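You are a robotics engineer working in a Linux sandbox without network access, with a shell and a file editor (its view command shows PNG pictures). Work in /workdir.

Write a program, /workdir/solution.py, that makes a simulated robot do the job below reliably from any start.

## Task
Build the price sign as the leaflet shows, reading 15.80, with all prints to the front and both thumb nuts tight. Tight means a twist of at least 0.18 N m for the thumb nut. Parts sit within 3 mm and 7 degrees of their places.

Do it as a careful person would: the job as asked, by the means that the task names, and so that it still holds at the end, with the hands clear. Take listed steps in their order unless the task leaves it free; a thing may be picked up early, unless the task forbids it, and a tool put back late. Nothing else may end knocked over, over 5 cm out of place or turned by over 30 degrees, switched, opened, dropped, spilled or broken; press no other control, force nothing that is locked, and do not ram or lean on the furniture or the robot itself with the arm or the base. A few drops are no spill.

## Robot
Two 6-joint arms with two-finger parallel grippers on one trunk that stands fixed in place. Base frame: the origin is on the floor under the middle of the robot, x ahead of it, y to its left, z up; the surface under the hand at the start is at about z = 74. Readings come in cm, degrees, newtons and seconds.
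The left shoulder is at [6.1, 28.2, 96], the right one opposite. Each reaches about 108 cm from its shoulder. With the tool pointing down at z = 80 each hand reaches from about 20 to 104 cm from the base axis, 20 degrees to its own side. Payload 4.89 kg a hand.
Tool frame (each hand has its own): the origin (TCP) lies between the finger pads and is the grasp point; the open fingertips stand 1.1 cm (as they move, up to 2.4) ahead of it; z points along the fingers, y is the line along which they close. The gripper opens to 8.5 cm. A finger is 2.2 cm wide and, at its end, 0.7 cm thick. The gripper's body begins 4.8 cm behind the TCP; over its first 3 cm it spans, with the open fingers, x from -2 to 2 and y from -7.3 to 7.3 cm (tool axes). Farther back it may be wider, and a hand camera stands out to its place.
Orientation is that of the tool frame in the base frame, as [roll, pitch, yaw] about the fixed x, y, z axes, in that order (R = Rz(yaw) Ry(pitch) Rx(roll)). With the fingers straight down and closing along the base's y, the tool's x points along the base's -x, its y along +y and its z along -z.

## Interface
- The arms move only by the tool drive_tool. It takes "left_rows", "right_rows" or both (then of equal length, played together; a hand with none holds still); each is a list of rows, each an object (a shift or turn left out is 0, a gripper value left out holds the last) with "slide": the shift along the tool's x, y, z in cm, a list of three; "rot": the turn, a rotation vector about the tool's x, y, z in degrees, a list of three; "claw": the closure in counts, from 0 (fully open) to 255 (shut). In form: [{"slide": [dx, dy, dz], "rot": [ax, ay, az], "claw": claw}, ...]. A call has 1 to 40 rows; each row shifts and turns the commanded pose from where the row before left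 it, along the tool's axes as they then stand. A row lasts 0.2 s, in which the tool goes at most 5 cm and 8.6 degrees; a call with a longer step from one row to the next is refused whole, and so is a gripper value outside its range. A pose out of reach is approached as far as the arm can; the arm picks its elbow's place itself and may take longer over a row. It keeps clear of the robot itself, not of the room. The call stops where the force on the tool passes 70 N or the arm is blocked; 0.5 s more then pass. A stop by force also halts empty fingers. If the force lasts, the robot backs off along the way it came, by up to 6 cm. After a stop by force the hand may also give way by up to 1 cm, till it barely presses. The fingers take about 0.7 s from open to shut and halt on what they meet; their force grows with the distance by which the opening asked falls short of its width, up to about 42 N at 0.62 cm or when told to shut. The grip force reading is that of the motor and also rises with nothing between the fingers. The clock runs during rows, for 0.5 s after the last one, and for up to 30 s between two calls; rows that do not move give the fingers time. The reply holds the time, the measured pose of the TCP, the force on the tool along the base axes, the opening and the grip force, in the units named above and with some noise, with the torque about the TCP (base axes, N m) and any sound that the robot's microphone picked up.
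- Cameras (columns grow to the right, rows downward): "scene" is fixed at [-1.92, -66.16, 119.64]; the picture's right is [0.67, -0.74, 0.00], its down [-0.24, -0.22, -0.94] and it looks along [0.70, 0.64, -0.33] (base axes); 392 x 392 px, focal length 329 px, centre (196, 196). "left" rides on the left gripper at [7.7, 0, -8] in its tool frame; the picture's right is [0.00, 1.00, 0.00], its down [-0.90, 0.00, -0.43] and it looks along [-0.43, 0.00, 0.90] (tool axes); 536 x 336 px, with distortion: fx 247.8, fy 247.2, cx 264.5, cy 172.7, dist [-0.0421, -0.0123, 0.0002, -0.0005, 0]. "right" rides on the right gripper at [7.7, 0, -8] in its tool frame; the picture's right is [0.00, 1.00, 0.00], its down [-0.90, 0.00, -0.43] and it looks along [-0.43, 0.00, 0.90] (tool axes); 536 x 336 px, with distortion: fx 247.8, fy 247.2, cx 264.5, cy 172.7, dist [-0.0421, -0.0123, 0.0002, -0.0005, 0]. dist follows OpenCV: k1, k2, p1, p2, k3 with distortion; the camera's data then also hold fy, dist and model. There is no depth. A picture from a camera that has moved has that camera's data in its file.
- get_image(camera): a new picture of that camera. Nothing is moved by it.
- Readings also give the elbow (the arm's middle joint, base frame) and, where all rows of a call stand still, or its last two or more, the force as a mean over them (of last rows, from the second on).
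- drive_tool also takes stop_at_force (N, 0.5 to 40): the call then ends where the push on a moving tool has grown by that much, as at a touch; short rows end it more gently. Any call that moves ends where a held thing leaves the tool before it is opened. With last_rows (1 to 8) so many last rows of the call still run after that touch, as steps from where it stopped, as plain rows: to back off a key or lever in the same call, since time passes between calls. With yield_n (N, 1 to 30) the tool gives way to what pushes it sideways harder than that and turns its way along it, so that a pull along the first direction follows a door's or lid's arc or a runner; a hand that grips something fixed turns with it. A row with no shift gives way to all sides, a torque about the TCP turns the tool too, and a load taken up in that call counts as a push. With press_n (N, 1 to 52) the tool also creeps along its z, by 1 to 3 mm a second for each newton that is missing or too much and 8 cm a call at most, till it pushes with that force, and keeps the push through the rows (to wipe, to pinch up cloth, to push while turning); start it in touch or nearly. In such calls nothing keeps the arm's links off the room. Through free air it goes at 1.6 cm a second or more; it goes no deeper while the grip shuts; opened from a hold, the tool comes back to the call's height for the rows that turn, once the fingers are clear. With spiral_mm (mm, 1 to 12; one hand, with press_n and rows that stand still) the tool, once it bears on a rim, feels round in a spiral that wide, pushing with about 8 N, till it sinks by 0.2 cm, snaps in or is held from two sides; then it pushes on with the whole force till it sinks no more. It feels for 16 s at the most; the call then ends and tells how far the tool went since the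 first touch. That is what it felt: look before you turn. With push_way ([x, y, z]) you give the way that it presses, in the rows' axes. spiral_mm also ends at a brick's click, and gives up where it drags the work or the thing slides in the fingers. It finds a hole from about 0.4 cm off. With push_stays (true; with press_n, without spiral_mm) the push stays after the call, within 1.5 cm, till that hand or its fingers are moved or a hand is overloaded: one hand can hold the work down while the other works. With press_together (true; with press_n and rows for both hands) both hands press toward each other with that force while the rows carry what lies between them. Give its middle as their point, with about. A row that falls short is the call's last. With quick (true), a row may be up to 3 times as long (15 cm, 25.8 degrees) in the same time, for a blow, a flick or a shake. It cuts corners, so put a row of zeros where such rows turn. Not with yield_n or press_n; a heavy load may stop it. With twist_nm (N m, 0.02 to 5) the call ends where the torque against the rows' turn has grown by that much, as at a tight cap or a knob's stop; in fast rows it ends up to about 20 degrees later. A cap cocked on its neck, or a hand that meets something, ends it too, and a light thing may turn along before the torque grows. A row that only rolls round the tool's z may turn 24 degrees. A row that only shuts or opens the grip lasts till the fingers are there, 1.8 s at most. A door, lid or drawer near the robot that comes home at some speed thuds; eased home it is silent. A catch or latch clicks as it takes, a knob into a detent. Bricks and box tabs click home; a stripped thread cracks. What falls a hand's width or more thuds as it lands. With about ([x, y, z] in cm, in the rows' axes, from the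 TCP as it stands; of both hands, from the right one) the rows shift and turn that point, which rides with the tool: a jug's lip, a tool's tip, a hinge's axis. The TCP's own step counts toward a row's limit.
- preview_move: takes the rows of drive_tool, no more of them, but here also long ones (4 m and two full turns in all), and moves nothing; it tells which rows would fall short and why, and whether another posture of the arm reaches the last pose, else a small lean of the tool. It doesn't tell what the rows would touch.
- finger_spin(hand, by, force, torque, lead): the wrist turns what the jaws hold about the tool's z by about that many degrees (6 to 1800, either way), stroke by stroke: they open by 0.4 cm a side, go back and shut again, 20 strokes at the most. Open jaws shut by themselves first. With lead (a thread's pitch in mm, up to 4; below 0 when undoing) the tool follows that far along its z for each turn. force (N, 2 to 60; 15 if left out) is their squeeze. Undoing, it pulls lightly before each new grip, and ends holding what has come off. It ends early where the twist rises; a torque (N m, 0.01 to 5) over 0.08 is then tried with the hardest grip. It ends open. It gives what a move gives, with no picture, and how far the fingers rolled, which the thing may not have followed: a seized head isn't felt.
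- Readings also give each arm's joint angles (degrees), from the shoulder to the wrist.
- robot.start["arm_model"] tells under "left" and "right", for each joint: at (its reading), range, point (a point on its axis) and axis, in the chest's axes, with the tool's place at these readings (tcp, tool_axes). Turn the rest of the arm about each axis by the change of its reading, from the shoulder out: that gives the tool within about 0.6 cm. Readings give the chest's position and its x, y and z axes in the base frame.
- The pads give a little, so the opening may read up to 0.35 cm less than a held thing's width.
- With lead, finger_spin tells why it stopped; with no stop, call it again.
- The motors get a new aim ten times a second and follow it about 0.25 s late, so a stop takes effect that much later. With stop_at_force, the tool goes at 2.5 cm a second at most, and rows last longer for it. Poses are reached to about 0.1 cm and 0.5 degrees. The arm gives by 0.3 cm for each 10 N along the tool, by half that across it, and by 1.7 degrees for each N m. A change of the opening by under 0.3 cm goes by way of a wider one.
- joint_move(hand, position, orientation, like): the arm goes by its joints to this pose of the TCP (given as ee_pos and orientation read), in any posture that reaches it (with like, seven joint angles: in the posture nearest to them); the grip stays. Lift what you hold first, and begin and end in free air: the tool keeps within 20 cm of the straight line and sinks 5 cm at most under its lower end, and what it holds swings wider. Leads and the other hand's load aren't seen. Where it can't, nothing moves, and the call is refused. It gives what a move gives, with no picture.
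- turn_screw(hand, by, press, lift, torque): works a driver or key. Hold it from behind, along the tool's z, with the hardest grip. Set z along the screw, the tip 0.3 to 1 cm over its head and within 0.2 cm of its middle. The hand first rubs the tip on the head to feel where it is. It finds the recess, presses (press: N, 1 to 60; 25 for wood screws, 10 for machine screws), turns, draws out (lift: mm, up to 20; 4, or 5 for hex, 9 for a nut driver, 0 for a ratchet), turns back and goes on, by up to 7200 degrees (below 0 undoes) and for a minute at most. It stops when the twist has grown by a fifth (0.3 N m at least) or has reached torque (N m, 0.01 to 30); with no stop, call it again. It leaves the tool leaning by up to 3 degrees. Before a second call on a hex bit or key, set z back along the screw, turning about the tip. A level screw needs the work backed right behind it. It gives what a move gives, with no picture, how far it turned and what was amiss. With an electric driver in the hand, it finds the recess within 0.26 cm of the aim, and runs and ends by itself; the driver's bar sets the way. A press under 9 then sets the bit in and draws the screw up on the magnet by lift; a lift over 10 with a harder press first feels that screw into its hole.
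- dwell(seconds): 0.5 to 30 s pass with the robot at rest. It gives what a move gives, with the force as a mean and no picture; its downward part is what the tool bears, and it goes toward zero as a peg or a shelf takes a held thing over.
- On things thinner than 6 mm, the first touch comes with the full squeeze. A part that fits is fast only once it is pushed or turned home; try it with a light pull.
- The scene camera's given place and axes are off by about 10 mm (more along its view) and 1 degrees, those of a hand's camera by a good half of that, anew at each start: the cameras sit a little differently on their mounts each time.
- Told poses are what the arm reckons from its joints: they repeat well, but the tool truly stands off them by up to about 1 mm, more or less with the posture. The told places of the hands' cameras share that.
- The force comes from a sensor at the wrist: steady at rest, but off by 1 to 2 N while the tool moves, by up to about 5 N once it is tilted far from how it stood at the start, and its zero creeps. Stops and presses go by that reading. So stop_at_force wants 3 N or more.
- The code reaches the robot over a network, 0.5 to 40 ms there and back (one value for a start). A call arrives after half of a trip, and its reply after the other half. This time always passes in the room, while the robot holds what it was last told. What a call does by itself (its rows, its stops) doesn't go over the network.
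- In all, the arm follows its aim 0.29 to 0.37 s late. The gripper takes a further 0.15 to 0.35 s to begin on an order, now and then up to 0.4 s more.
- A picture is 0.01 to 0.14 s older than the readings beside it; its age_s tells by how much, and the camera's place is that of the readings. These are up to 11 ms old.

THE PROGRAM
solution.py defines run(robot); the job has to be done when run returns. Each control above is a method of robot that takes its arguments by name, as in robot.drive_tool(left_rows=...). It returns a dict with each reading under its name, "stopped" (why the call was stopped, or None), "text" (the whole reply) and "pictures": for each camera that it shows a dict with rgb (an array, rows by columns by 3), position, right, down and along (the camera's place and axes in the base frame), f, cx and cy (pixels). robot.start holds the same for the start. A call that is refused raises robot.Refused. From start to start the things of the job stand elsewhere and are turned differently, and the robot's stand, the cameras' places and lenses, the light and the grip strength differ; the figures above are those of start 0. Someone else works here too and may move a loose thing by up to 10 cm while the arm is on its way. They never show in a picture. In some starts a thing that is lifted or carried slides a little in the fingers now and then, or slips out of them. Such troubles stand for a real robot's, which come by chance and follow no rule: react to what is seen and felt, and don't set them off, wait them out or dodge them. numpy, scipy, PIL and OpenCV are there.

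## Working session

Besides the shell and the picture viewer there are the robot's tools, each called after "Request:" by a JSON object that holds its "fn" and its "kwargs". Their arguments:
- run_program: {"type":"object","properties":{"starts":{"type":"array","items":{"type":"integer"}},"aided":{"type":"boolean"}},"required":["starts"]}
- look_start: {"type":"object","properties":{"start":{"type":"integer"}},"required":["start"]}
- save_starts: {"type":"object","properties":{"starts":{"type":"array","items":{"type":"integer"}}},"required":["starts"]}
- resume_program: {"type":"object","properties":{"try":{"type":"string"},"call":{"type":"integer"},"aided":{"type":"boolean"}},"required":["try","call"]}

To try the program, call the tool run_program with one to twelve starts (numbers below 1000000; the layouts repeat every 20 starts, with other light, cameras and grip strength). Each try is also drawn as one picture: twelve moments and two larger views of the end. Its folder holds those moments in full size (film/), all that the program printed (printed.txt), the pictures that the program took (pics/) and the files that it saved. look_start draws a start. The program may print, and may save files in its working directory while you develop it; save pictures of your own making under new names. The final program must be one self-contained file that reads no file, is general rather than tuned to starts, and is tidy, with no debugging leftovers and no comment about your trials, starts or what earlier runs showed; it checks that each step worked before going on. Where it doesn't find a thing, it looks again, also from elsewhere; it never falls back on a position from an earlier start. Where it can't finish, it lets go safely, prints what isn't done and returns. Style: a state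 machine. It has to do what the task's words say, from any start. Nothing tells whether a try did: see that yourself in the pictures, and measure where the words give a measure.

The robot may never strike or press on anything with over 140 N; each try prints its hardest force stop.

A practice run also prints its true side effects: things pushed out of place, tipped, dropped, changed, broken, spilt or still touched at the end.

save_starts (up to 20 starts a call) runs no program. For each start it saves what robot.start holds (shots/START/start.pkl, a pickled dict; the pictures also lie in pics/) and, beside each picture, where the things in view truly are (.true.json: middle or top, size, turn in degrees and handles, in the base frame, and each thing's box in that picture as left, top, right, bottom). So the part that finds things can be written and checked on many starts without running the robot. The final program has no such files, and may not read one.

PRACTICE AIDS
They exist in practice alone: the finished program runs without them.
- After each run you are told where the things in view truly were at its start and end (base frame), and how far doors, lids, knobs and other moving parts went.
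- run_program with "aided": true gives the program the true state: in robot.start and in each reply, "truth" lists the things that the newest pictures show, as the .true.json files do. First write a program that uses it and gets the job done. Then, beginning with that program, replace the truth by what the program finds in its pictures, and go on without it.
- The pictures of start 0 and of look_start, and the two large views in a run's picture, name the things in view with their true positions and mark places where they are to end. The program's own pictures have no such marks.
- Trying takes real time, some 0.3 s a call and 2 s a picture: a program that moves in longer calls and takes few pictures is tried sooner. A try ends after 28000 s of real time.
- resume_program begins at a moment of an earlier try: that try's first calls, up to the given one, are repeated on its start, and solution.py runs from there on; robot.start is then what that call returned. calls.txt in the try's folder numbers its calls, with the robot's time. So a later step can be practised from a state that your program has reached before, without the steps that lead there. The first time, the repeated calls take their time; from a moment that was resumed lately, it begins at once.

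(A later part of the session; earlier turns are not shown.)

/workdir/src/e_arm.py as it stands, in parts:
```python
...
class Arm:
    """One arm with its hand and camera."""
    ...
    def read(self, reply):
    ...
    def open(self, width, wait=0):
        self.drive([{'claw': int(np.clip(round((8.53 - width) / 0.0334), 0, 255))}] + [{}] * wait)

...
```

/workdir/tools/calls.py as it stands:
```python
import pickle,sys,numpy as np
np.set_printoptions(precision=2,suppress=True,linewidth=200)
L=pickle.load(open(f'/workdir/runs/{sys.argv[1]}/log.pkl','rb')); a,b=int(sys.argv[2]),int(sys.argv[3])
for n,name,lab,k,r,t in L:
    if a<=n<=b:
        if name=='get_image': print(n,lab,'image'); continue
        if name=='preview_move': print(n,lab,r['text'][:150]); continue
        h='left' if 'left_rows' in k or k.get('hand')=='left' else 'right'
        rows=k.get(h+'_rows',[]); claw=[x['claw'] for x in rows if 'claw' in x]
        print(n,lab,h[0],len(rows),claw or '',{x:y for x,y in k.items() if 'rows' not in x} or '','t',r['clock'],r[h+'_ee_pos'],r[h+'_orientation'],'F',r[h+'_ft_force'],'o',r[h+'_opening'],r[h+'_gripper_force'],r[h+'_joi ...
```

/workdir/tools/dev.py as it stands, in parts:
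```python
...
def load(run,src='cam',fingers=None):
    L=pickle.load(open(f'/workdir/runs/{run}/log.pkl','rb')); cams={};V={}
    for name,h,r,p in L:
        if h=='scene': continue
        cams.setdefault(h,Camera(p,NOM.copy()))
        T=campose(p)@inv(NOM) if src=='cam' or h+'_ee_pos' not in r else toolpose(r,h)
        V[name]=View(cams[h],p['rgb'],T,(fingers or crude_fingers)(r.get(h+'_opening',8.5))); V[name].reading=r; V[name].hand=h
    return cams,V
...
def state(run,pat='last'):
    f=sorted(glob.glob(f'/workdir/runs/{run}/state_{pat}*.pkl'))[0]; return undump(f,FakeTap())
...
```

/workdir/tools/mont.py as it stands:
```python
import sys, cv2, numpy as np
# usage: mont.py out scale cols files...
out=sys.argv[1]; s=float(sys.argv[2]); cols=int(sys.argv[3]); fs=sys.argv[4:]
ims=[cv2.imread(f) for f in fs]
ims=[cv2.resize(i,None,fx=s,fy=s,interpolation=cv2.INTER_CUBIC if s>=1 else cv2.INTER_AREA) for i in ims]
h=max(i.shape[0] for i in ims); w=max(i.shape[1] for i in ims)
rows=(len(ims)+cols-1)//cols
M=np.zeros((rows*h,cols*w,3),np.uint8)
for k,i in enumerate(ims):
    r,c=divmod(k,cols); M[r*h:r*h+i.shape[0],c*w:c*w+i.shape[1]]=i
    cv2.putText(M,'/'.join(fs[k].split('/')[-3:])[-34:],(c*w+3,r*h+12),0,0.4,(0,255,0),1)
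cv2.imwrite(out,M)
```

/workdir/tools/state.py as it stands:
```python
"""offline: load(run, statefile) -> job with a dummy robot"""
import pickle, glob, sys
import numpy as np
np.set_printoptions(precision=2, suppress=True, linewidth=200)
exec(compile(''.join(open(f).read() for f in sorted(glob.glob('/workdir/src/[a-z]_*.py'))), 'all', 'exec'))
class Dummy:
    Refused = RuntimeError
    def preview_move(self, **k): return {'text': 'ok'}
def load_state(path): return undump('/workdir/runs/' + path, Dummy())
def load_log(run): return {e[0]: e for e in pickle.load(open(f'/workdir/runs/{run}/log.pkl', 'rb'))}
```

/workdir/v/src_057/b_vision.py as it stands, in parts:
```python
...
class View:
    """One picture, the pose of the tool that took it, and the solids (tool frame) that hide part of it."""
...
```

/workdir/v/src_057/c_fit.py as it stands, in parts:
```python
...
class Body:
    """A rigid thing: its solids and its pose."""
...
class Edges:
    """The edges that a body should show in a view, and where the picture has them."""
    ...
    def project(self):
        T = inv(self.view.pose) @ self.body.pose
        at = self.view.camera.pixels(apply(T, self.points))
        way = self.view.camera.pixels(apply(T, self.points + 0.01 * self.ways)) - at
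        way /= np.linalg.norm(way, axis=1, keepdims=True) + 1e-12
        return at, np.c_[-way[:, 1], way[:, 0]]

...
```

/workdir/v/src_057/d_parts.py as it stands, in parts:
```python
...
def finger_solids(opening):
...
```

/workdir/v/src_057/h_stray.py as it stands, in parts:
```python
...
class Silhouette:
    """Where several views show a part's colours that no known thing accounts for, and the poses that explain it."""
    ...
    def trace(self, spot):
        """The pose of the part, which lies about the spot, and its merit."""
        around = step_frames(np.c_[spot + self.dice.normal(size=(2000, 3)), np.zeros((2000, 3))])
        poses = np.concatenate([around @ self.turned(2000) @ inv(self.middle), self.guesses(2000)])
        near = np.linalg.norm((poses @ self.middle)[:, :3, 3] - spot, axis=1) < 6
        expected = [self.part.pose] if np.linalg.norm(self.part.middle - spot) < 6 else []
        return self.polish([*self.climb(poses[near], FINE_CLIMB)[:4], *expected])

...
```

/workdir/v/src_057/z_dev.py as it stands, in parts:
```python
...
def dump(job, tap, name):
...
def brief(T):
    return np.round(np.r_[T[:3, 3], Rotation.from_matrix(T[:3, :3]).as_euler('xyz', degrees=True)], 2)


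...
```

```bash
cd /workdir && python tools/calls.py 061_start259 1382 1392 | cut -c1-170; ls runs/061_start259/pics | grep -E "^13(8|9)" | grep png; python tools/mont.py /tmp/m.png 1 2 $(ls runs/061_start259/pics/13{5[3-9],8[3-9],9[0-2]}_*.png 2>/dev/null | head -6)
```

```text
1382 recover board image
1383 examine board r 1 [1]  t 2038.7 [65.95, -6.01, 108.97] [180.0, 0.1, -160.2] F [0.5, 0.4, -0.2] o 8.45 0.0  
1384 examine board every row is in reach
1385 examine board r 16   t 2042.5 [43.66, -0.11, 97.15] [179.9, 0.1, 79.9] F [0.6, -0.4, -0.1] o 8.45 0.2  
1386 examine board image
1387 examine board every row is in reach
1388 examine board r 14   t 2046.0 [41.88, -1.64, 97.12] [180.0, 0.0, -179.8] F [0.6, -0.2, 0.0] o 8.45 0.0  
1389 examine board image
1390 examine board every row is in reach
1391 examine board r 14   t 2049.5 [43.69, -3.16, 97.11] [180.0, 0.0, -80.1] F [-0.2, 0.7, -0.1] o 8.45 0.0  
1392 examine board image
1384_right.png
1387_right.png
1391_right.png
1394_right.png
1397_right.png
```

```bash
cd /workdir && ls runs/061_start259/pics | grep png | sort -n | awk -F_ '$1>1345 && $1<1400' | tr '\n' ' '; cd runs/061_start259/pics; python /workdir/tools/mont.py /tmp/m.png 1 2 1384_right.png 1387_right.png 1391_right.png $(ls | grep png | sort -n | awk -F_ '$1>1350 && $1<1360' | head -1)
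```

```text
1354_right.png 1358_right.png 1361_right.png 1364_right.png 1368_right.png 1376_right.png 1384_right.png 1387_right.png 1391_right.png 1394_right.png 1397_right.png 
```

View /tmp/m.png

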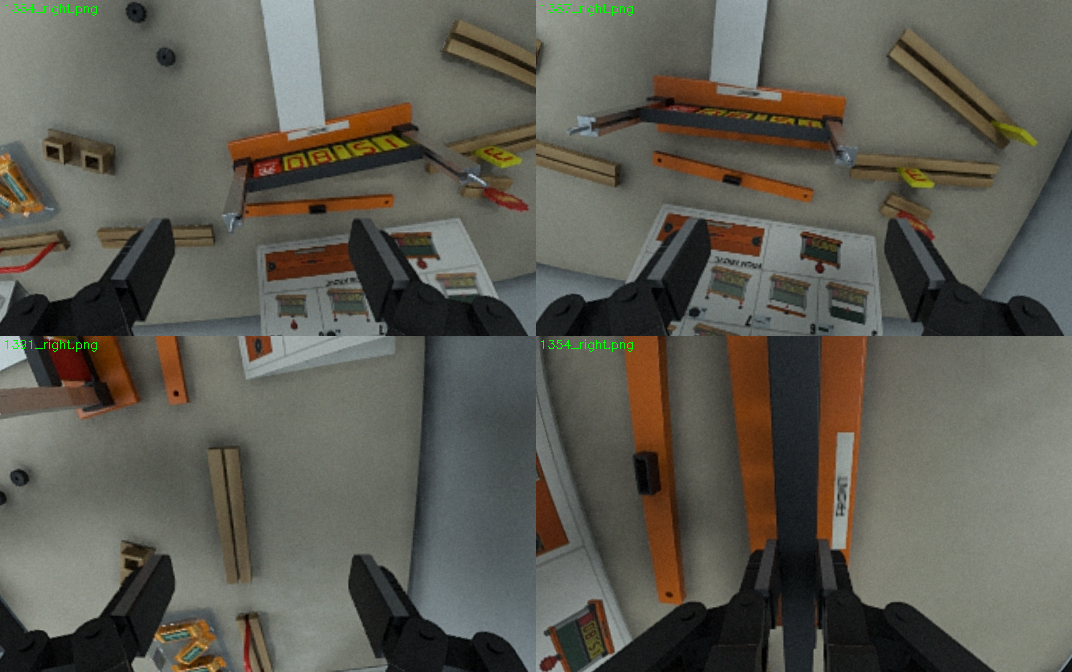

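```bash
cd /workdir && cat src/z_dev.py | head -90; cat > /tmp/a.py <<'E'
exec(open('/workdir/tools/state.py').read())
log=load_log('061_start259')
for k in (1386,1389,1392): 
    e=log[k]; print(k,[type(x) for x in e], e[1:4] if len(str(e[1:4]))<300 else '')
E
python /tmp/a.py
```

```text
# ======================= development harness (never part of the final program)
import pickle, time, traceback, os


class Tap:
    def __init__(self, robot, calls=0):
        self._r, self.calls, self.log, self.start = robot, calls, [], robot.start
        self.Refused, self.truth, self.clock, self.label = robot.Refused, {}, 0.0, ''
        self.note(robot.start)

    def note(self, reply):
        for t in reply.get('truth') or []:
            if isinstance(t, dict):
                self.truth.setdefault(t['name'], [])
        seen = {}
        tr = reply.get('truth')
        if isinstance(tr, dict):
            tr = tr.get('things', [])
        for t in tr or []:
            seen.setdefault(t['name'], []).append(t)
        self.seen = seen or getattr(self, 'seen', {})
        self.clock = reply.get('clock', self.clock)

    def __getattr__(self, name):
        def call(**k):
            self.calls += 1
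            t = time.time()
            r = getattr(self._r, name)(**k)
            self.note(r)
            extra = [x for x in r['text'].split('\n') if not x.startswith(('hardest', 'stops so', 'left', 'right', 'chest', 'clock', 'stopped', 'taken', 'fingers', 'strokes'))]
            if name == 'preview_move':
                if 'short' in r['text']: note('PREVIEW', r['text'][:160])
            elif extra and name != 'get_image': note('HEARD', self.calls, extra); print('HEARD', self.calls, self.label, extra)
            self.log.append((self.calls, name, self.label, k, {a: b for a, b in r.items() if a != 'pictures'}, time.time() - t))
            return r
        return call


def dump(job, tap, name):
    class P(pickle.Pickler):
        def persistent_id(self, o):
            if o is tap: return 'robot'
            if isinstance(o, type) and globals().get(o.__name__) is o and o.__module__ == Tap.__module__: return o.__name__
            if isinstance(o, np.ndarray) and o.ndim == 3 and o.shape[0] == 336: return 'image'
    with open(name, 'wb') as f: P(f).dump(job)


def undump(name, tap):
    class U(pickle.Unpickler):
        def persistent_load(self, p):
            return tap if p == 'robot' else np.zeros((336, 536, 3), np.float32) if p == 'image' else globals()[p]
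    with open(name, 'rb') as f: job = U(f).load()
    if 'fitted' not in job.__dict__:
        n = job.__dict__.pop('step'); job.refits = 0; job.fitted, job.shaken, job.refound = {}, bool(job.part and job.part.astray), None
        for k, (name, x) in enumerate(STEPS[:n]):
            job.fitted[k] = min([t for t in job.scene.things if t.name == name and t.placed], key=lambda t: np.linalg.norm(t.pose[:3, 3] - apply(job.base.pose, (x, 0, 0))))
    job.__dict__.setdefault('barred', [])
    return job


NOTES = None


def note(*words):
    print('   ', *[np.round(w, 2) if isinstance(w, (float, np.ndarray)) else (w[0], round(w[1], 2)) if isinstance(w, tuple) and len(w) == 2 else w for w in words], flush=True, file=NOTES)


def brief(T):
    return np.round(np.r_[T[:3, 3], Rotation.from_matrix(T[:3, :3]).as_euler('xyz', degrees=True)], 2)


TRUE_NAMES = {'number one tile': '1', 'number five tile': '5', 'decimal point tile': '.', 'number eight tile': '8',
              'number zero tile': '0', 'unit tile': 'unit', 'number six tile': '6', 'number three tile': '3',
              'grooved post': 'post', 'middle bar': 'bar', 'name board': 'board', 'top rail': 'rail',
              'thumb nut': 'nut', 'offer star': 'star', 'sign base': 'base', 'near tile holder': 'tile rack', 'far tile holder': 'tile rack',
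              'post holder': 'post rack', 'star holder': 'star rack', 'name board holder': 'board rack'}
TRUE_HEIGHT = {'post': 18.4, 'bar': 1.4, 'board': 7.2, 'rail': 2.6, 'nut': 1.6, 'star': 8.8, 'base': 4.4, 'tile': 7.0, 'post rack': 3.0}


def true_pose(t):
    return planar(t['centre'][0], t['centre'][1], t['foot_top_z'][0], t['yaw'])


def where(job, thing):
    return job.arm.pose @ job.arm.load.pose if thing not in job.scene.things and job.arm.load is not None else thing.pose


def truth_of(job, thing):
1386 [<class 'int'>, <class 'str'>, <class 'str'>, <class 'dict'>, <class 'dict'>, <class 'float'>] ('get_image', 'examine board', {'camera': 'right'})
1389 [<class 'int'>, <class 'str'>, <class 'str'>, <class 'dict'>, <class 'dict'>, <class 'float'>] ('get_image', 'examine board', {'camera': 'right'})
1392 [<class 'int'>, <class 'str'>, <class 'str'>, <class 'dict'>, <class 'dict'>, <class 'float'>] ('get_image', 'examine board', {'camera': 'right'})
```

```bash
cd /workdir && python - <<'E'
import json,glob,numpy as np
fs=sorted(glob.glob('runs/061_start259/pics/*.json'),key=lambda f:int(f.split('/')[-1].split('_')[0]) if f.split('/')[-1][0].isdigit() else -1)
for f in fs:
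    if 'true' in f: continue
    d=json.load(open(f))
    p=d.get('position')
    if p is not None and abs(p[0]-43)<12 and abs(p[1]+1.5)<12 and p[2]<107: print(f.split('/')[-1],np.round(p,1))
E
```

```text
035_right.json [48.4  0.8 97. ]
052_left.json [48.3  1.3 96.1]
113_left.json [44.5 10.3 96.7]
145_left.json [44.6  6.3 96.7]
174_left.json [44.8  3.1 96.6]
206_left.json [44.9 -0.1 96.7]
236_left.json [45.4 -4.3 96.8]
293_left.json [44.   4.1 87.1]
307_left.json [34.6  9.4 95.8]
311_left.json [42.   2.7 95.8]
336_left.json [45.4 -8.8 96.7]
339_left.json [ 43.8   8.2 100.7]
343_left.json [ 44.3  -7.1 100.7]
1244_right.json [ 34.3   5.8 104.2]
1247_right.json [ 42.2  -0.7 104.2]
1253_left.json [ 37.6  -0.8 104.2]
1261_left.json [ 37.2  -0.6 100.3]
1278_left.json [ 45.5 -12.8 102.4]
1281_left.json [ 43.7   7.9 100.7]
1284_left.json [ 44.3  -7.3 100.6]
1361_right.json [ 45.   0. 102.]
1455_right.json [ 45.    7.3 105.2]
1458_right.json [ 34.2  -1.8 105.2]
1461_right.json [ 45.  -10.9 105.3]
1519_right.json [ 45.    7.3 104. ]
1522_right.json [ 34.2  -1.7 104.1]
1525_right.json [ 45.  -10.8 104.1]
1529_right.json [ 44.9   7.3 104. ]
1532_right.json [ 34.2  -1.8 104.1]
1535_right.json [ 45.  -10.9 104.1]
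1701_right.json [ 45.    7.4 104.4]
1704_right.json [ 34.2  -1.8 104.4]
1707_right.json [ 45.  -10.9 104.4]
1765_right.json [ 38.5   9.5 104.7]
1771_right.json [ 38.5  -8.6 104.7]
1819_right.json [ 36.7   7.5 103.6]
1825_right.json [ 36.7 -10.7 103.6]
```

```bash
cd /workdir/runs/061_start259/pics; python /workdir/tools/mont.py /tmp/m.png 1 2 1455_right.png 1458_right.png 1461_right.png 1765_right.png; grep -v "^    PREVIEW" ../notes.txt | sed -n '/^\[1382\]/,/^\[1392\]/p' | cut -c1-200; grep -n "board" /workdir/src/d_parts.py
```

```text
[1382] 2026s examine board
    trace [-0.02  0.    0.   -0.01 -0.02 -0.04 -0.06 -0.04] [0.59 0.56 0.53 0.54 0.52 0.48 0.46 0.43]
    trace [-0.02 -0.01 -0.01] [0.59 0.52 0.59]
    trace [-0.03 -0.05 -0.02] [0.58 0.52 0.58]
    merit 3 0.18
[1392] 2050s examine board
46:def board_solids():
```

View /tmp/m.png

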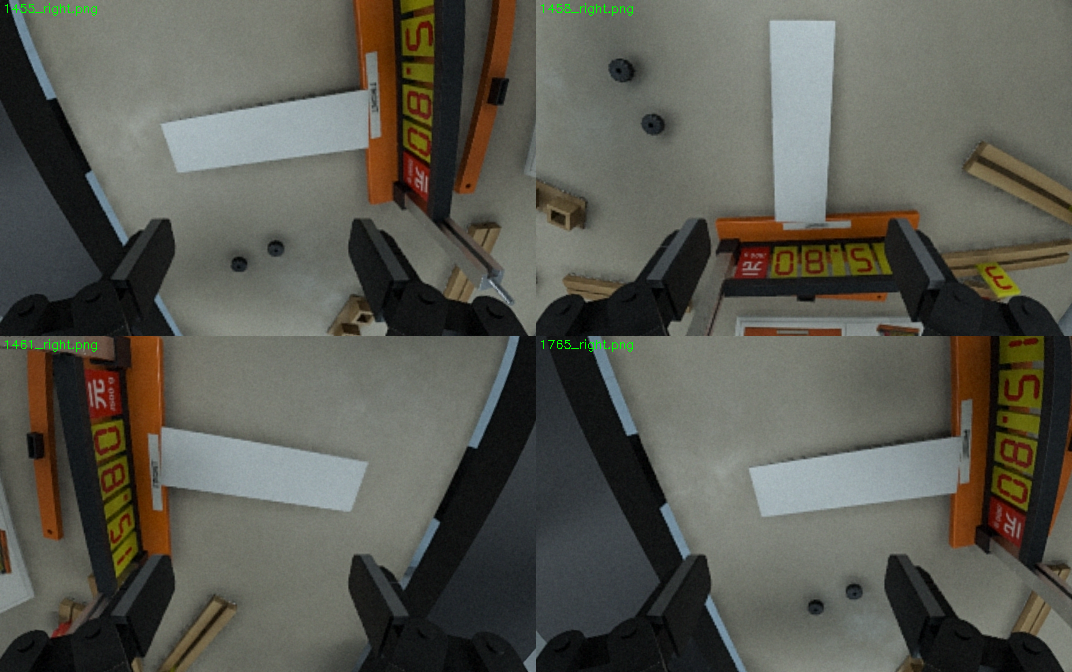

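```bash
cd /workdir && cat src/b_vision.py | sed -n 1,177p; sed -n 40,60p src/d_parts.py
```

```text
# ---------------------------------------------------------------- shapes and pictures

COLOURS = {
    'table': (150, 143, 130), 'orange': (205, 100, 25), 'black': (52, 54, 58),
    'yellow': (175, 165, 30), 'red': (170, 30, 30), 'white': (195, 195, 195),
    'wood': (145, 115, 72), 'teal': (25, 70, 70), 'steel': (165, 172, 184), 'mirror': (200, 187, 168),
    'brass': (125, 100, 35), 'paper': (280, 280, 292), 'hole': (20, 14, 10), 'unknown': (0, 0, 0),
    'figures': (280, 280, 292),
}
MATERIALS = list(COLOURS)
PALETTE = np.array([COLOURS[m] for m in MATERIALS], float)
TABLE, STEEL, MIRROR, FIGURES, UNKNOWN = map(MATERIALS.index, ('table', 'steel', 'mirror', 'figures', 'unknown'))


class Solid:
    """A box, or a cylinder about its z, in the frame of a part."""

    def __init__(self, material, pose, half, is_round=False):
        self.material, self.pose = MATERIALS.index(material), pose
        self.half, self.is_round = np.asarray(half, float), is_round

    def moved(self, T):
        return Solid(MATERIALS[self.material], T @ self.pose, self.half, self.is_round)


def box(material, xs, ys, zs, pose=np.eye(4)):
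    ends = np.sort(np.array([xs, ys, zs], float), axis=1)
    return Solid(material, pose @ frame(ends.mean(1)), (ends[:, 1] - ends[:, 0]) / 2)


def rod(material, x, y, radius, zs):
    return Solid(material, shift(x, y, np.mean(zs)), (radius, radius, abs(zs[1] - zs[0]) / 2), True)


def both(size, middle=0.0):
    return middle - size / 2, middle + size / 2


def outline(solid, eye, spacing):
    """Points along the edges of a solid, and their directions, in the solid's own frame."""
    h, points, ways = solid.half, [], []

    def along(length):
        n = max(1, int(2 * length / spacing))
        return ((np.arange(n) + 0.5) / n * 2 - 1) * length

    if solid.is_round:
        n = max(12, int(2 * np.pi * h[0] / spacing))
        a = np.arange(n) * 2 * np.pi / n
        for z in (-h[2], h[2]):
            points.append(np.c_[h[0] * np.cos(a), h[0] * np.sin(a), np.full(n, z)])
            ways.append(np.c_[-np.sin(a), np.cos(a), np.zeros(n)])
        reach = np.hypot(eye[0], eye[1])
        if reach > h[0] and h[2] > 0.1:
            for side in (-1, 1):
                b = np.arctan2(eye[1], eye[0]) + side * np.arccos(h[0] / reach)
                z = along(h[2])
                points.append(np.c_[np.tile([h[0] * np.cos(b), h[0] * np.sin(b)], (len(z), 1)), z])
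                ways.append(np.tile([0.0, 0.0, 1.0], (len(z), 1)))
    else:
        for k in range(3):
            i, j = (k + 1) % 3, (k + 2) % 3
            t = along(h[k])
            for si in (-1, 1):
                for sj in (-1, 1):
                    if h[k] > 0.08 and (si * eye[i] > h[i] or sj * eye[j] > h[j]):
                        p = np.empty((len(t), 3))
                        p[:, k], p[:, i], p[:, j] = t, si * h[i], sj * h[j]
                        points.append(p)
                        ways.append(np.tile(np.eye(3)[k], (len(t), 1)))
    if not points:
        return np.empty((0, 3)), np.empty((0, 3))
    return np.vstack(points), np.vstack(ways)


def cast(eye, rays, placed):
    """For each ray the depth, material and face normal of the first of the (pose, solid) pairs met."""
    depth = np.full(len(rays), np.inf)
    material = np.full(len(rays), TABLE)
    normal = np.tile([0.0, 0.0, 1.0], (len(rays), 1))
    lengths = (rays ** 2).sum(1)
    for pose, solid in placed:
        T, h = pose @ solid.pose, solid.half
        to = T[:3, 3] - eye
        near = np.flatnonzero(to @ to - (rays @ to) ** 2 / lengths <= h @ h)
        if not len(near):
            continue
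        o, d = -to @ T[:3, :3], rays[near] @ T[:3, :3]
        d[np.abs(d) < 1e-9] = 1e-9
        enter, leave = (-np.sign(d) * h - o) / d, (np.sign(d) * h - o) / d
        if solid.is_round:
            a, b = (d[:, :2] ** 2).sum(1), d[:, :2] @ o[:2]
            disc = b * b - a * (o[:2] @ o[:2] - h[0] ** 2)
            root = np.sqrt(np.maximum(disc, 0))
            enter[:, 0] = enter[:, 1] = np.where(disc > 0, (-b - root) / a, np.inf)
            leave[:, 0] = leave[:, 1] = (-b + root) / a
        t, axis = enter.max(1), enter.argmax(1)
        hit = (t < leave.min(1)) & (t > 0) & (t < depth[near])
        axis, rows = axis[hit], near[hit]
        depth[rows], material[rows] = t[hit], solid.material
        normal[rows] = -np.sign(d[hit, axis])[:, None] * T[:3, :3].T[axis]
    return depth, material, normal


class Camera:
    """The lens of a hand camera, and its mount as far as it is known."""

    def __init__(self, picture, mount):
        self.focal = np.array([picture['f'], picture.get('fy', picture['f'])], float)
        self.centre = np.array([picture['cx'], picture['cy']], float) - 0.5
        self.dist = np.array(picture.get('dist', np.zeros(5)), float)
        self.size = np.array(picture['rgb'].shape[1::-1])
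        self.mount = mount
        self.gain, self.balanced = np.ones(3, np.float32), False
        self.dazzled = np.median(picture['rgb']) > 235

    def balance(self, views, gain):
        """Scale the colours of these views and of all later ones."""
        self.gain, self.balanced = np.float32(gain), True
        for view in views:
            view.rgb *= self.gain

    def bend(self, p):
        k1, k2, p1, p2, k3 = self.dist
        x, y = p[..., 0], p[..., 1]
        r2 = np.minimum(x * x + y * y, 2.5)
        gain = 1 + r2 * (k1 + r2 * (k2 + r2 * k3))
        return np.stack([x * gain + 2 * p1 * x * y + p2 * (r2 + 2 * x * x),
                         y * gain + p1 * (r2 + 2 * y * y) + 2 * p2 * x * y], -1)

    def pixels(self, points):
        z = np.maximum(points[..., 2:], 1e-3)
        return np.clip(self.bend(points[..., :2] / z), -50, 50) * self.focal + self.centre

    def rays(self, pixels):
        seen = (np.asarray(pixels, float) - self.centre) / self.focal
        p = seen.copy()
        for _ in range(8):
            p += seen - self.bend(p)
        return np.concatenate([p, np.ones_like(p[..., :1])], -1)

    def inside(self, pixels, margin=0.0):
        return ((pixels >= margin) & (pixels <= self.size - 1 - margin)).all(-1)


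class View:
    """One picture, the pose of the tool that took it, and the solids (tool frame) that hide part of it."""

    def __init__(self, camera, rgb, tool, masks):
        self.camera, self.tool, self.masks = camera, tool, masks
        self.rgb = np.asarray(rgb, np.float32) * camera.gain
        self.slip = np.eye(4)

    @property
    def pose(self):
        return self.tool @ self.slip @ self.camera.mount

    @cached_property
    def gradient(self):
        smooth = cv2.GaussianBlur(self.rgb, (0, 0), 0.9)
        return np.concatenate([np.gradient(smooth, axis=1), np.gradient(smooth, axis=0)], -1)

    def pixels(self, points):
        return self.camera.pixels(apply(inv(self.pose), points))

    def rays(self, pixels):
        return self.camera.rays(pixels) @ self.pose[:3, :3].T

    def sample(self, pixels, image=None):
        image = self.rgb if image is None else image
        flat = np.asarray(pixels, np.float32).reshape(-1, 2)
        grid = np.zeros((len(flat) // 1024 + 1, 1024, 2), np.float32)
        grid.reshape(-1, 2)[:len(flat)] = flat
        out = cv2.remap(image, grid, None, cv2.INTER_LINEAR, borderMode=cv2.BORDER_REPLICATE)
        return out.reshape((-1,) + image.shape[2:])[:len(flat)].reshape(np.shape(pixels)[:-1] + image.shape[2:])


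def bar_solids():
    return [box('black', both(24.36), both(1.78), (0.06, 1.34)), box('black', both(25.55), both(0.37), (0.1, 1.35))]


def board_solids():
    return [box('white', both(25.55), both(0.41), (0, 7.18)), box('teal', both(24.3), (-0.215, -0.2), (0.25, 6.98)),
            box('unknown', both(23), (-0.225, -0.2), (0.8, 6.3))]


def rail_solids():
    return [box('orange', both(29.17), both(2.39), (0.04, 1.18)), box('black', both(3.08), both(1.07), (1.18, 2.57)),
            box('unknown', both(2.4), both(0.5), (2.5, 2.58))] + \
           [rod('hole', x, 0, 0.36, (1.17, 1.19)) for x in (-POST_X, POST_X)]


def nut_solids():
    return [rod('black', 0, 0, 1.28, (0.6, 1.52)), rod('brass', 0, 0, 0.62, (0.01, 0.6)),
            rod('hole', 0, 0, 0.3, (0, 1.6))]
```

```bash
cd /workdir && cat src/c_fit.py
```

```text
# ---------------------------------------------------------------- fitting shapes to edges

class Body:
    """A rigid thing: its solids and its pose."""

    def __init__(self, solids, pose):
        self.solids, self.pose = solids, pose


class Edges:
    """The edges that a body should show in a view, and where the picture has them."""

    def __init__(self, view, body, others, spacing=4.0, clear=2.2):
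        self.view, self.body = view, body
        pose, eye = body.pose, view.pose[:3, 3]
        points, ways = [np.empty((0, 3))], [np.empty((0, 3))]
        for solid in body.solids:
            if solid.material != UNKNOWN:
                local = apply(inv(pose @ solid.pose), eye)
                p, w = outline(solid, local, spacing * np.linalg.norm(local) / view.camera.focal[0])
                points.append(apply(solid.pose, p))
                ways.append(w @ solid.pose[:3, :3].T)
        self.points, self.ways = np.vstack(points), np.vstack(ways)
        self.contrast = np.zeros((len(self.points), 3))
        self.sides = np.zeros((len(self.points), 2), int)
        at, across = self.project()
        depth = apply(inv(view.pose) @ pose, self.points)[:, 2]
        keep = view.camera.inside(at, 4) & (depth > 2)
        self.select(keep)
        at, across, depth = at[keep], across[keep], depth[keep]
        placed = [(b.pose, s) for b in [body] + list(others) for s in b.solids]
        placed += [(view.tool @ view.slip, s) for s in view.masks]
        probes = at[:, None] + across[:, None] * np.array([-clear, -0.1, 0.1, clear])[:, None]
        far, material, normal = cast(eye, view.rays(probes.reshape(-1, 2)), placed)
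        far, material, normal = far.reshape(-1, 4), material.reshape(-1, 4), normal.reshape(-1, 4, 3)
        material[(material == MIRROR) & (normal[..., 2] > 0.7)] = STEEL
        self.sides = material[:, 1:3]
        self.contrast = edge_contrast(material[:, 1], normal[:, 1], material[:, 2], normal[:, 2])
        crease = material[:, 1] == material[:, 2]
        plain = [(material[:, i] == material[:, j]) & (((normal[:, i] * normal[:, j]).sum(1) > 0.9) | ~crease)
                 for i, j in ((0, 1), (2, 3))]
        visible = np.abs(far[:, 1:3].min(1) - depth) < 0.1
        self.select(plain[0] & plain[1] & visible & (material != UNKNOWN).all(1) & self.contrast.any(1))
        self.found = np.zeros((len(self.points), 2))
        self.across = np.zeros((len(self.points), 2))
        self.strength = np.zeros(len(self.points))

    def select(self, keep):
        for name in ('points', 'ways', 'contrast', 'sides'):
            setattr(self, name, getattr(self, name)[keep])

    def project(self):
        T = inv(self.view.pose) @ self.body.pose
        at = self.view.camera.pixels(apply(T, self.points))
        way = self.view.camera.pixels(apply(T, self.points + 0.01 * self.ways)) - at
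        way /= np.linalg.norm(way, axis=1, keepdims=True) + 1e-12
        return at, np.c_[-way[:, 1], way[:, 0]]

    def search(self, reach):
        """Look across each edge, reach pixels either way, for the step in colour."""
        if not len(self.points):
            return
        at, self.across = self.project()
        way = np.c_[self.across[:, 1], -self.across[:, 0]]
        t = np.arange(-reach - 1.5, reach + 1.6, 0.5)
        line = at[:, None] + t[:, None] * self.across[:, None]
        rgb = sum(self.view.sample(line + s * way[:, None]) for s in (-1.2, 0.0, 1.2)) / 3
        level = np.einsum('ntc,nc->nt', rgb, self.contrast)
        slope = level[:, 4:] + level[:, 3:-1] - level[:, 1:-3] - level[:, :-4]
        t = t[2:-2]
        peaks = (slope[:, 1:-1] >= slope[:, :-2]) & (slope[:, 1:-1] > slope[:, 2:])
        score = np.where(peaks, slope[:, 1:-1], 0) / (1 + (t[1:-1] / reach) ** 2)
        k, n = score.argmax(1) + 1, np.arange(len(at))
        a, b, c = slope[n, k - 1], slope[n, k], slope[n, k + 1]
        offset = t[k] + 0.25 * np.clip((a - c) / np.minimum(a - 2 * b + c, -1e-6), -1, 1)
        self.found = at + offset[:, None] * self.across
        self.strength = np.where(score.max(1) > 0, np.clip((b - 6) / 24, 0, 1), 0)

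    def misses(self):
        T = inv(self.view.pose) @ self.body.pose
        return ((self.view.camera.pixels(apply(T, self.points)) - self.found) * self.across).sum(1)

    def slopes(self, G):
        """How the misses change as the edges take a step in the frame G (given in the camera's frame)."""
        X = apply(inv(self.view.pose) @ self.body.pose, self.points)
        camera = self.view.camera
        g = np.stack([((camera.pixels(X + 1e-3 * e) - camera.pixels(X)) * self.across).sum(1) * 1e3
                      for e in np.eye(3)], 1) @ G[:3, :3]
        return np.c_[g, np.cross(apply(inv(G), X), g)]


def edge_contrast(first, first_normal, second, second_normal):
    """The unit colour direction that rises from the first face to the second (zero: no useful edge)."""
    def colour(material, normal):
        return PALETTE[material] * np.where(normal[:, 2:] > 0.7, 1.0, 0.65)

    a, b = colour(first, first_normal), colour(second, second_normal)
    step = b - a
    ground = PALETTE[TABLE] / np.linalg.norm(PALETTE[TABLE])
    hue = step - (step @ ground)[:, None] * ground
    shadow_proof = np.isin([first, second], (TABLE, MIRROR)).any(0) & (np.linalg.norm(hue, axis=1) > 22)
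    step = np.where(shadow_proof[:, None], hue, step)
    size = np.linalg.norm(step, axis=1, keepdims=True)
    return np.where(size > 22, step / np.maximum(size, 1e-6), 0.0)


class Fit:
    """Least squares on edges. free maps each body to the spread allowed about its present pose;
    mount and slip do the same for the cameras' mounts and for the told pose of each view.
    Known bodies stay where they are, and the others only hide things."""

    def __init__(self, views, free, others=(), known=(), mount=None, slip=None, reaches=(6, 3, 2), spacing=4.0):
        self.unknowns = [(body, 'pose', s) for body, s in free.items()]
        if mount is not None:
            self.unknowns += [(c, 'mount', mount) for c in {id(v.camera): v.camera for v in views}.values()]
        if slip is not None:
            self.unknowns += [(v, 'slip', slip) for v in views]
        self.priors = [getattr(thing, name) for thing, name, _ in self.unknowns]
        self.edges, bodies = [], [*free, *known]
        for reach in reaches:
            self.edges = [Edges(v, b, [o for o in [*bodies, *others] if o is not b], spacing)
                          for v in views for b in bodies]
            for e in self.edges:
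                e.search(reach)
            for scale in (0.6, 0.35, 0.25):
                self.improve(max(0.35, reach * scale))

    def improve(self, scale):
        n = 6 * len(self.unknowns)
        H, g = np.zeros((n, n)), np.zeros(n)
        for k, (thing, name, allowed) in enumerate(self.unknowns):
            rows = np.arange(6 * k, 6 * k + 6)
            H[rows, rows] = 1 / allowed ** 2
            g[rows] = frame_step(inv(self.priors[k]) @ getattr(thing, name)) / allowed ** 2
        for e in self.edges:
            if not len(e.points):
                continue
            miss, J = e.misses(), np.zeros((len(e.points), n))
            for k, (thing, _, _) in enumerate(self.unknowns):
                if thing is e.body:
                    J[:, 6 * k:6 * k + 6] = e.slopes(inv(e.view.pose) @ e.body.pose)
                elif thing is e.view.camera:
                    J[:, 6 * k:6 * k + 6] = -e.slopes(np.eye(4))
                elif thing is e.view:
                    J[:, 6 * k:6 * k + 6] = -e.slopes(inv(e.view.camera.mount))
            weight = e.strength / (1 + (miss / scale) ** 2) ** 2 / 0.6 ** 2
            H += J.T @ (J * weight[:, None])
            g += J.T @ (miss * weight)
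        step = -np.linalg.solve(H, g)
        for k, (thing, name, _) in enumerate(self.unknowns):
            setattr(thing, name, getattr(thing, name) @ step_frame(step[6 * k:6 * k + 6]))

    def tally(self, body, view=None):
        """How many of the body's edges the pictures confirm and how many they should, for its x and its y.
        Mere folds count less than changes of colour, and less is expected of an overexposed picture."""
        seen, expected = np.zeros(2), np.full(2, 1.0)
        for e in self.edges:
            if e.body is body and view in (None, e.view) and len(e.points):
                weight = e.slopes(inv(e.view.pose) @ body.pose)[:, :2] ** 2
                weight /= (weight.sum(1, keepdims=True) + 1e-6) * np.where(e.sides[:, :1] == e.sides[:, 1:], 4, 1)
                seen += weight[(np.abs(e.misses()) < 1.3) & (e.strength > 0.15)].sum(0)
                expected += weight.sum(0) * (0.7 if e.view.camera.dazzled else 1.0)
        return seen, expected

    def share(self, body):
        seen, expected = self.tally(body)
        return float(seen.sum() / expected.sum())

    def support(self, body, view=None):
        """The share of confirmed edges in the worse of the body's x and y, as far as these show any."""
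        seen, expected = self.tally(body, view)
        return float((seen / expected)[expected >= min(5.0, expected.max())].min())


def snap(body, views, others, steps):
    """Give the body that one of the small steps (six-vectors) after which the views show most of its edges."""
    votes = -1e-3 * np.abs(steps).sum(1)
    for view in views:
        e = Edges(view, body, others, 5.0)
        if len(e.points):
            at, across = e.project()
            T = inv(view.pose) @ body.pose
            moves = [view.camera.pixels(apply(T @ step_frame(1e-3 * unit), e.points)) - at for unit in np.eye(6)]
            spots = np.round(at + np.tensordot(steps, np.array(moves) * 1e3, 1)).astype(int)
            spots = np.clip(spots, 0, view.camera.size - 1)
            wanted = (across[:, :, None] * e.contrast[:, None, :]).reshape(-1, 6).astype(np.float32)
            rise = np.einsum('snk,nk->sn', view.gradient[spots[..., 1], spots[..., 0]], wanted)
            votes += np.clip((rise - 1.5) / 7, 0, 1).sum(1)
    body.pose = body.pose @ step_frame(steps[votes.argmax()])


def step_grid(*reaches_and_counts):
    """All steps on a grid, given as (reach, count) for each of the six freedoms."""
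    ticks = [np.linspace(-reach, reach, count) for reach, count in reaches_and_counts]
    return np.stack(np.meshgrid(*ticks), -1).reshape(-1, 6) * spread(1, 1, 1, 1, 1, 1)
```

```bash
cd /workdir && cat > /tmp/a.py <<'E'
exec(open('/workdir/tools/state.py').read())
from PIL import Image
NOTES=sys.stdout
run='061_start259'
log=load_log(run)
job=load_state(run+'/state_examine_1382.pkl')
arm=job.arms['right']
views=[]
for k,p in ((1385,1455),(1388,1458),(1391,1461)):
    arm.read(log[k][4])
    rgb=np.array(Image.open(f'runs/{run}/pics/{p}_right.png').convert('RGB'))
    views.append(View(arm.camera,rgb,arm.pose,finger_solids(arm.opening)))
part=job.part
print(job.leads, arm.camera.gain, [t.name for t in job.scene.things])
S=Silhouette(part,views,job.scene)
pose,merit=S.trace(job.leads[0])
print(brief(pose),merit)
out=[]
for v,(layers,depth) in zip(views,S.pictures):
    im=np.clip(v.rgb,0,255).astype(np.uint8)[...,::-1].copy()
    b=Body(part.solids,pose)
    e=Edges(v,b,job.scene.things); at,_=e.project()
    for x,y in at: cv2.circle(im,(int(round(x)),int(round(y))),1,(0,0,255),-1)
    out.append(np.hstack([im,cv2.cvtColor(((layers[0,1:-1,1:-1]+1)*127).astype(np.uint8),cv2.COLOR_GRAY2BGR)]))
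cv2.imwrite('/tmp/m.png',np.vstack(out))
pickle.dump([(v.rgb,v.tool) for v in views],open('/tmp/v259.pkl','wb'))
E
python /tmp/a.py; grep -n "def tints" -A22 src/*.py
```

```text
[array([43.4 , -1.64, 76.1 ]), array([43.52, -2.1 , 78.03]), array([ 60.15,   0.96, 101.35])] [1.41 1.41 1.42] ['base', 'leaflet', 'tile rack', '6', 'tile rack', '3', 'star rack', 'star', 'board rack', 'post rack', 'rail', 'nut', 'nut', '1', '5', '.', '8', '0', 'unit', 'post', 'post', 'bar']
    trace [-0.02  0.    0.   -0.01 -0.02 -0.04 -0.06 -0.04] [0.59 0.56 0.53 0.54 0.52 0.48 0.46 0.43]
    trace [-0.02 -0.01 -0.01] [0.59 0.52 0.59]
    trace [-0.03 -0.05 -0.02] [0.58 0.52 0.58]
[ 40.4   -3.01  88.62 -75.08   9.02  99.85] 0.18289602957680884
src/f_map.py:18:def tints(rgb):
src/f_map.py-19-    """How much each pixel, balanced on the table's colour, looks like each of the kit's colours (0 to 1)."""
src/f_map.py-20-    r, g, b = np.moveaxis(rgb, -1, 0)
src/f_map.py-21-    total = r + g + b + 20
src/f_map.py-22-    warm, ruddy = (r - b) / total - 0.045, (r - g) / total - 0.016
src/f_map.py-23-    depth, hue = np.hypot(warm, ruddy), np.degrees(np.arctan2(ruddy, warm))
src/f_map.py-24-
src/f_map.py-25-    def around(middle, width):
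src/f_map.py-26-        return ramp(np.abs(hue - middle), width + 5, width)
src/f_map.py-27-
src/f_map.py-28-    yellow, red = ramp(depth, 0.08, 0.22) * around(-2, 12), ramp(depth, 0.12, 0.35) * around(52, 11)
src/f_map.py-29-    plain = ramp(depth, 0.2, 0.11)
src/f_map.py-30-    return {'orange': ramp(depth, 0.2, 0.4) * around(31, 6), 'yellow': yellow, 'red': red,
src/f_map.py-31-            'print': np.maximum(ramp(depth, 0.15, 0.3) * around(25, 38) * (1 - around(28, 4)), yellow),
src/f_map.py-32-            'brass': ramp(depth, 0.05, 0.13) * around(8, 11), 'steel': ramp(-warm, 0.03, 0.06),
src/f_map.py-33-            'wood': ramp(depth, 0.04, 0.11) * ramp(depth, 0.36, 0.28) * around(22, 9),
src/f_map.py-34-            'teal': ramp(-ruddy, 0.04, 0.12), 'cool': ramp(-warm, 0.015, 0.04), 'plain': plain,
src/f_map.py-35-            'white': ramp(-warm, 0.015, 0.035) * ramp(total, 330, 430) * plain, 'table': ramp(depth, 0.04, 0.02),
src/f_map.py-36-            'dark': ramp(total, 370, 250) * plain * ramp(-warm, 0.0, 0.03)}
src/f_map.py-37-
src/f_map.py-38-
src/f_map.py-39-def table_colour(views):
src/f_map.py-40-    """The colour that the table has in these views."""
```

View /tmp/m.png

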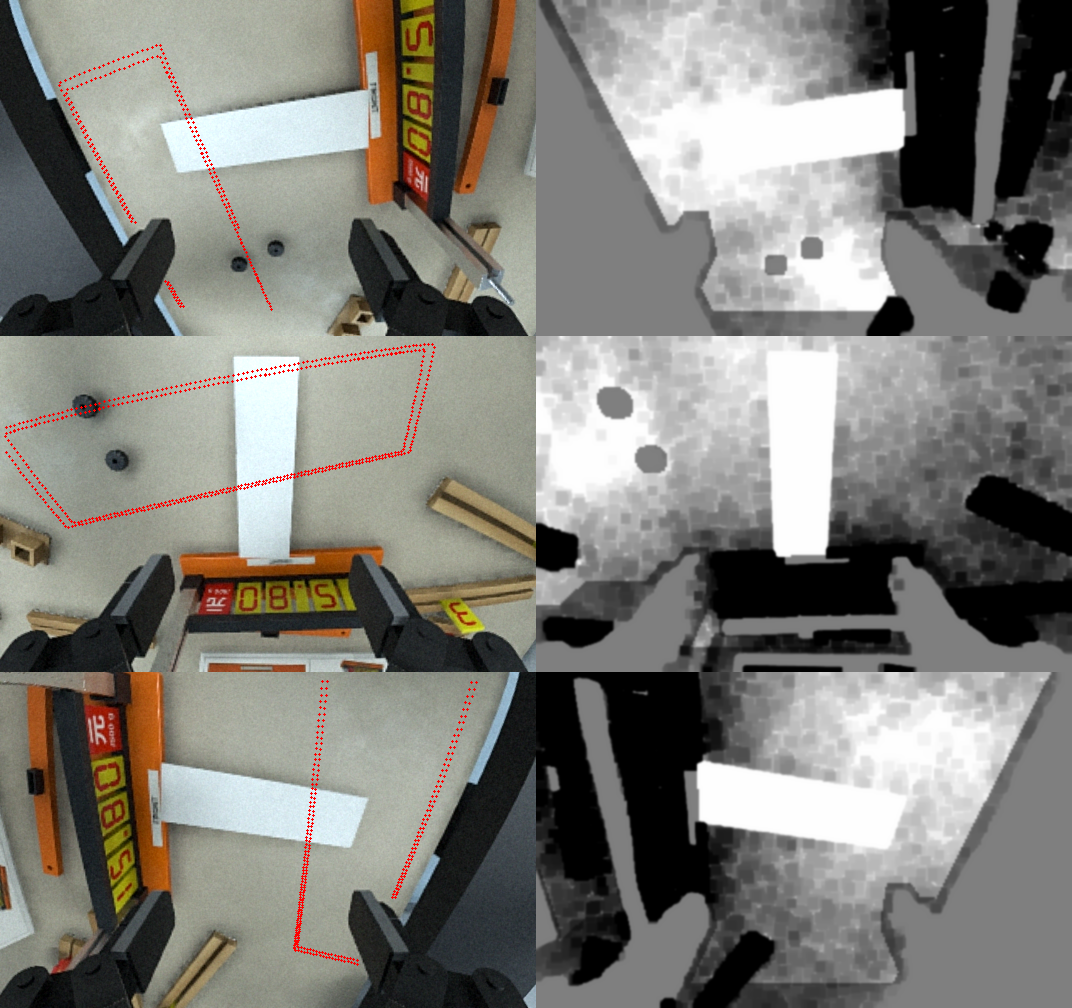

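```bash
cd /workdir
grep -n "leads\|candidates\|\.trace(" src/*.py drops.py tools/*.py | cut -c1-170; python - <<'E'
import glob,pickle
for f in sorted(glob.glob('runs/05[5-9]*/log.pkl')+glob.glob('runs/06*/log.pkl')):
    try: log=pickle.load(open(f,'rb'))
    except Exception as e: continue
    low=[(e[0],e[2],s,e[4][s+'_joint angles'][3]) for e in log if e[1]=='drive_tool' for s in ('left','right') if s+'_rows' in e[3] and e[4][s+'_joint angles'][3]<11]
    if low: print(f,len(low),low[:3])
E
```

```text
src/h_stray.py:133:    def candidates(self, near):
src/m_job.py:72:        self.leads, self.false_leads, self.oriented = [], [], False
src/m_job.py:597:        self.failed_grips, self.barred, self.false_leads, self.pinched = [], [], [], []
src/n_rescue.py:20:        if self.false_leads:
src/n_rescue.py:23:        leads = [lead for views in searches if views for lead in Silhouette(part, views, scene).candidates(near)]
src/n_rescue.py:24:        note('leads', *[np.r_[spot, merit] for spot, merit in leads])
src/n_rescue.py:28:            followed = sum(np.linalg.norm(spot - old) < 4 for old in self.false_leads)
src/n_rescue.py:31:        self.leads = [spot for spot, _ in sorted(leads, key=promise, reverse=True)[:2]] + [near]
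src/n_rescue.py:37:        if not self.leads:
src/n_rescue.py:39:        spot, size = self.leads.pop(0), np.ptp(bounds(part.solids), axis=0).max()
src/n_rescue.py:48:        pose, merit = Silhouette(part, views, scene).trace(spot) if len(views) > 1 else (None, 0.0)
src/n_rescue.py:50:        if merit < LEAST_MERIT - 0.01 * min(len(self.false_leads), 18):
src/n_rescue.py:51:            self.false_leads.append(spot)
src/n_rescue.py:192:        self.pinch, self.leads, self.failed_grips = None, [part.middle], []
src/n_rescue.py:216:        self.leads = [part.middle]
tools/t33.py:30:    part.pose,share=S.trace(np.array(t['centre'])+[.7,-.7,.5]); s,tot=S.weigh(part.pose[None]); q=s[0]/tot[0]; ok=orient(part,close) if part.kind in('tile
tools/t34.py:8:    part.pose,share=S.trace(np.array(t['centre']))
tools/t36.py:5:    for c,m in S.candidates(part.pose[:3,3]): out.append('%.1f m%.2f'%(np.linalg.norm(c-t['centre']),m))
tools/t36.py:7:    part.pose,_=Silhouette(part,close,job.scene).trace(np.array(t['centre']))
tools/t37.py:10:    part.pose,_=Silhouette(part,close,job.scene).trace(np.array(t['centre']))
tools/t38.py:4:    part=job.part; part.pose,m=Silhouette(part,close,job.scene).trace(np.array(t['centre']))
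tools/t63.py:16:        S=Silhouette(part,W,j.scene); pose,merit=S.trace(np.array(t['centre'])); part.pose=pose
runs/061_start280/log.pkl 33 [(1337, 'recover star', 'left', 1.7), (1338, 'recover star', 'left', 1.7), (1339, 'recover star', 'left', 1.7)]
```

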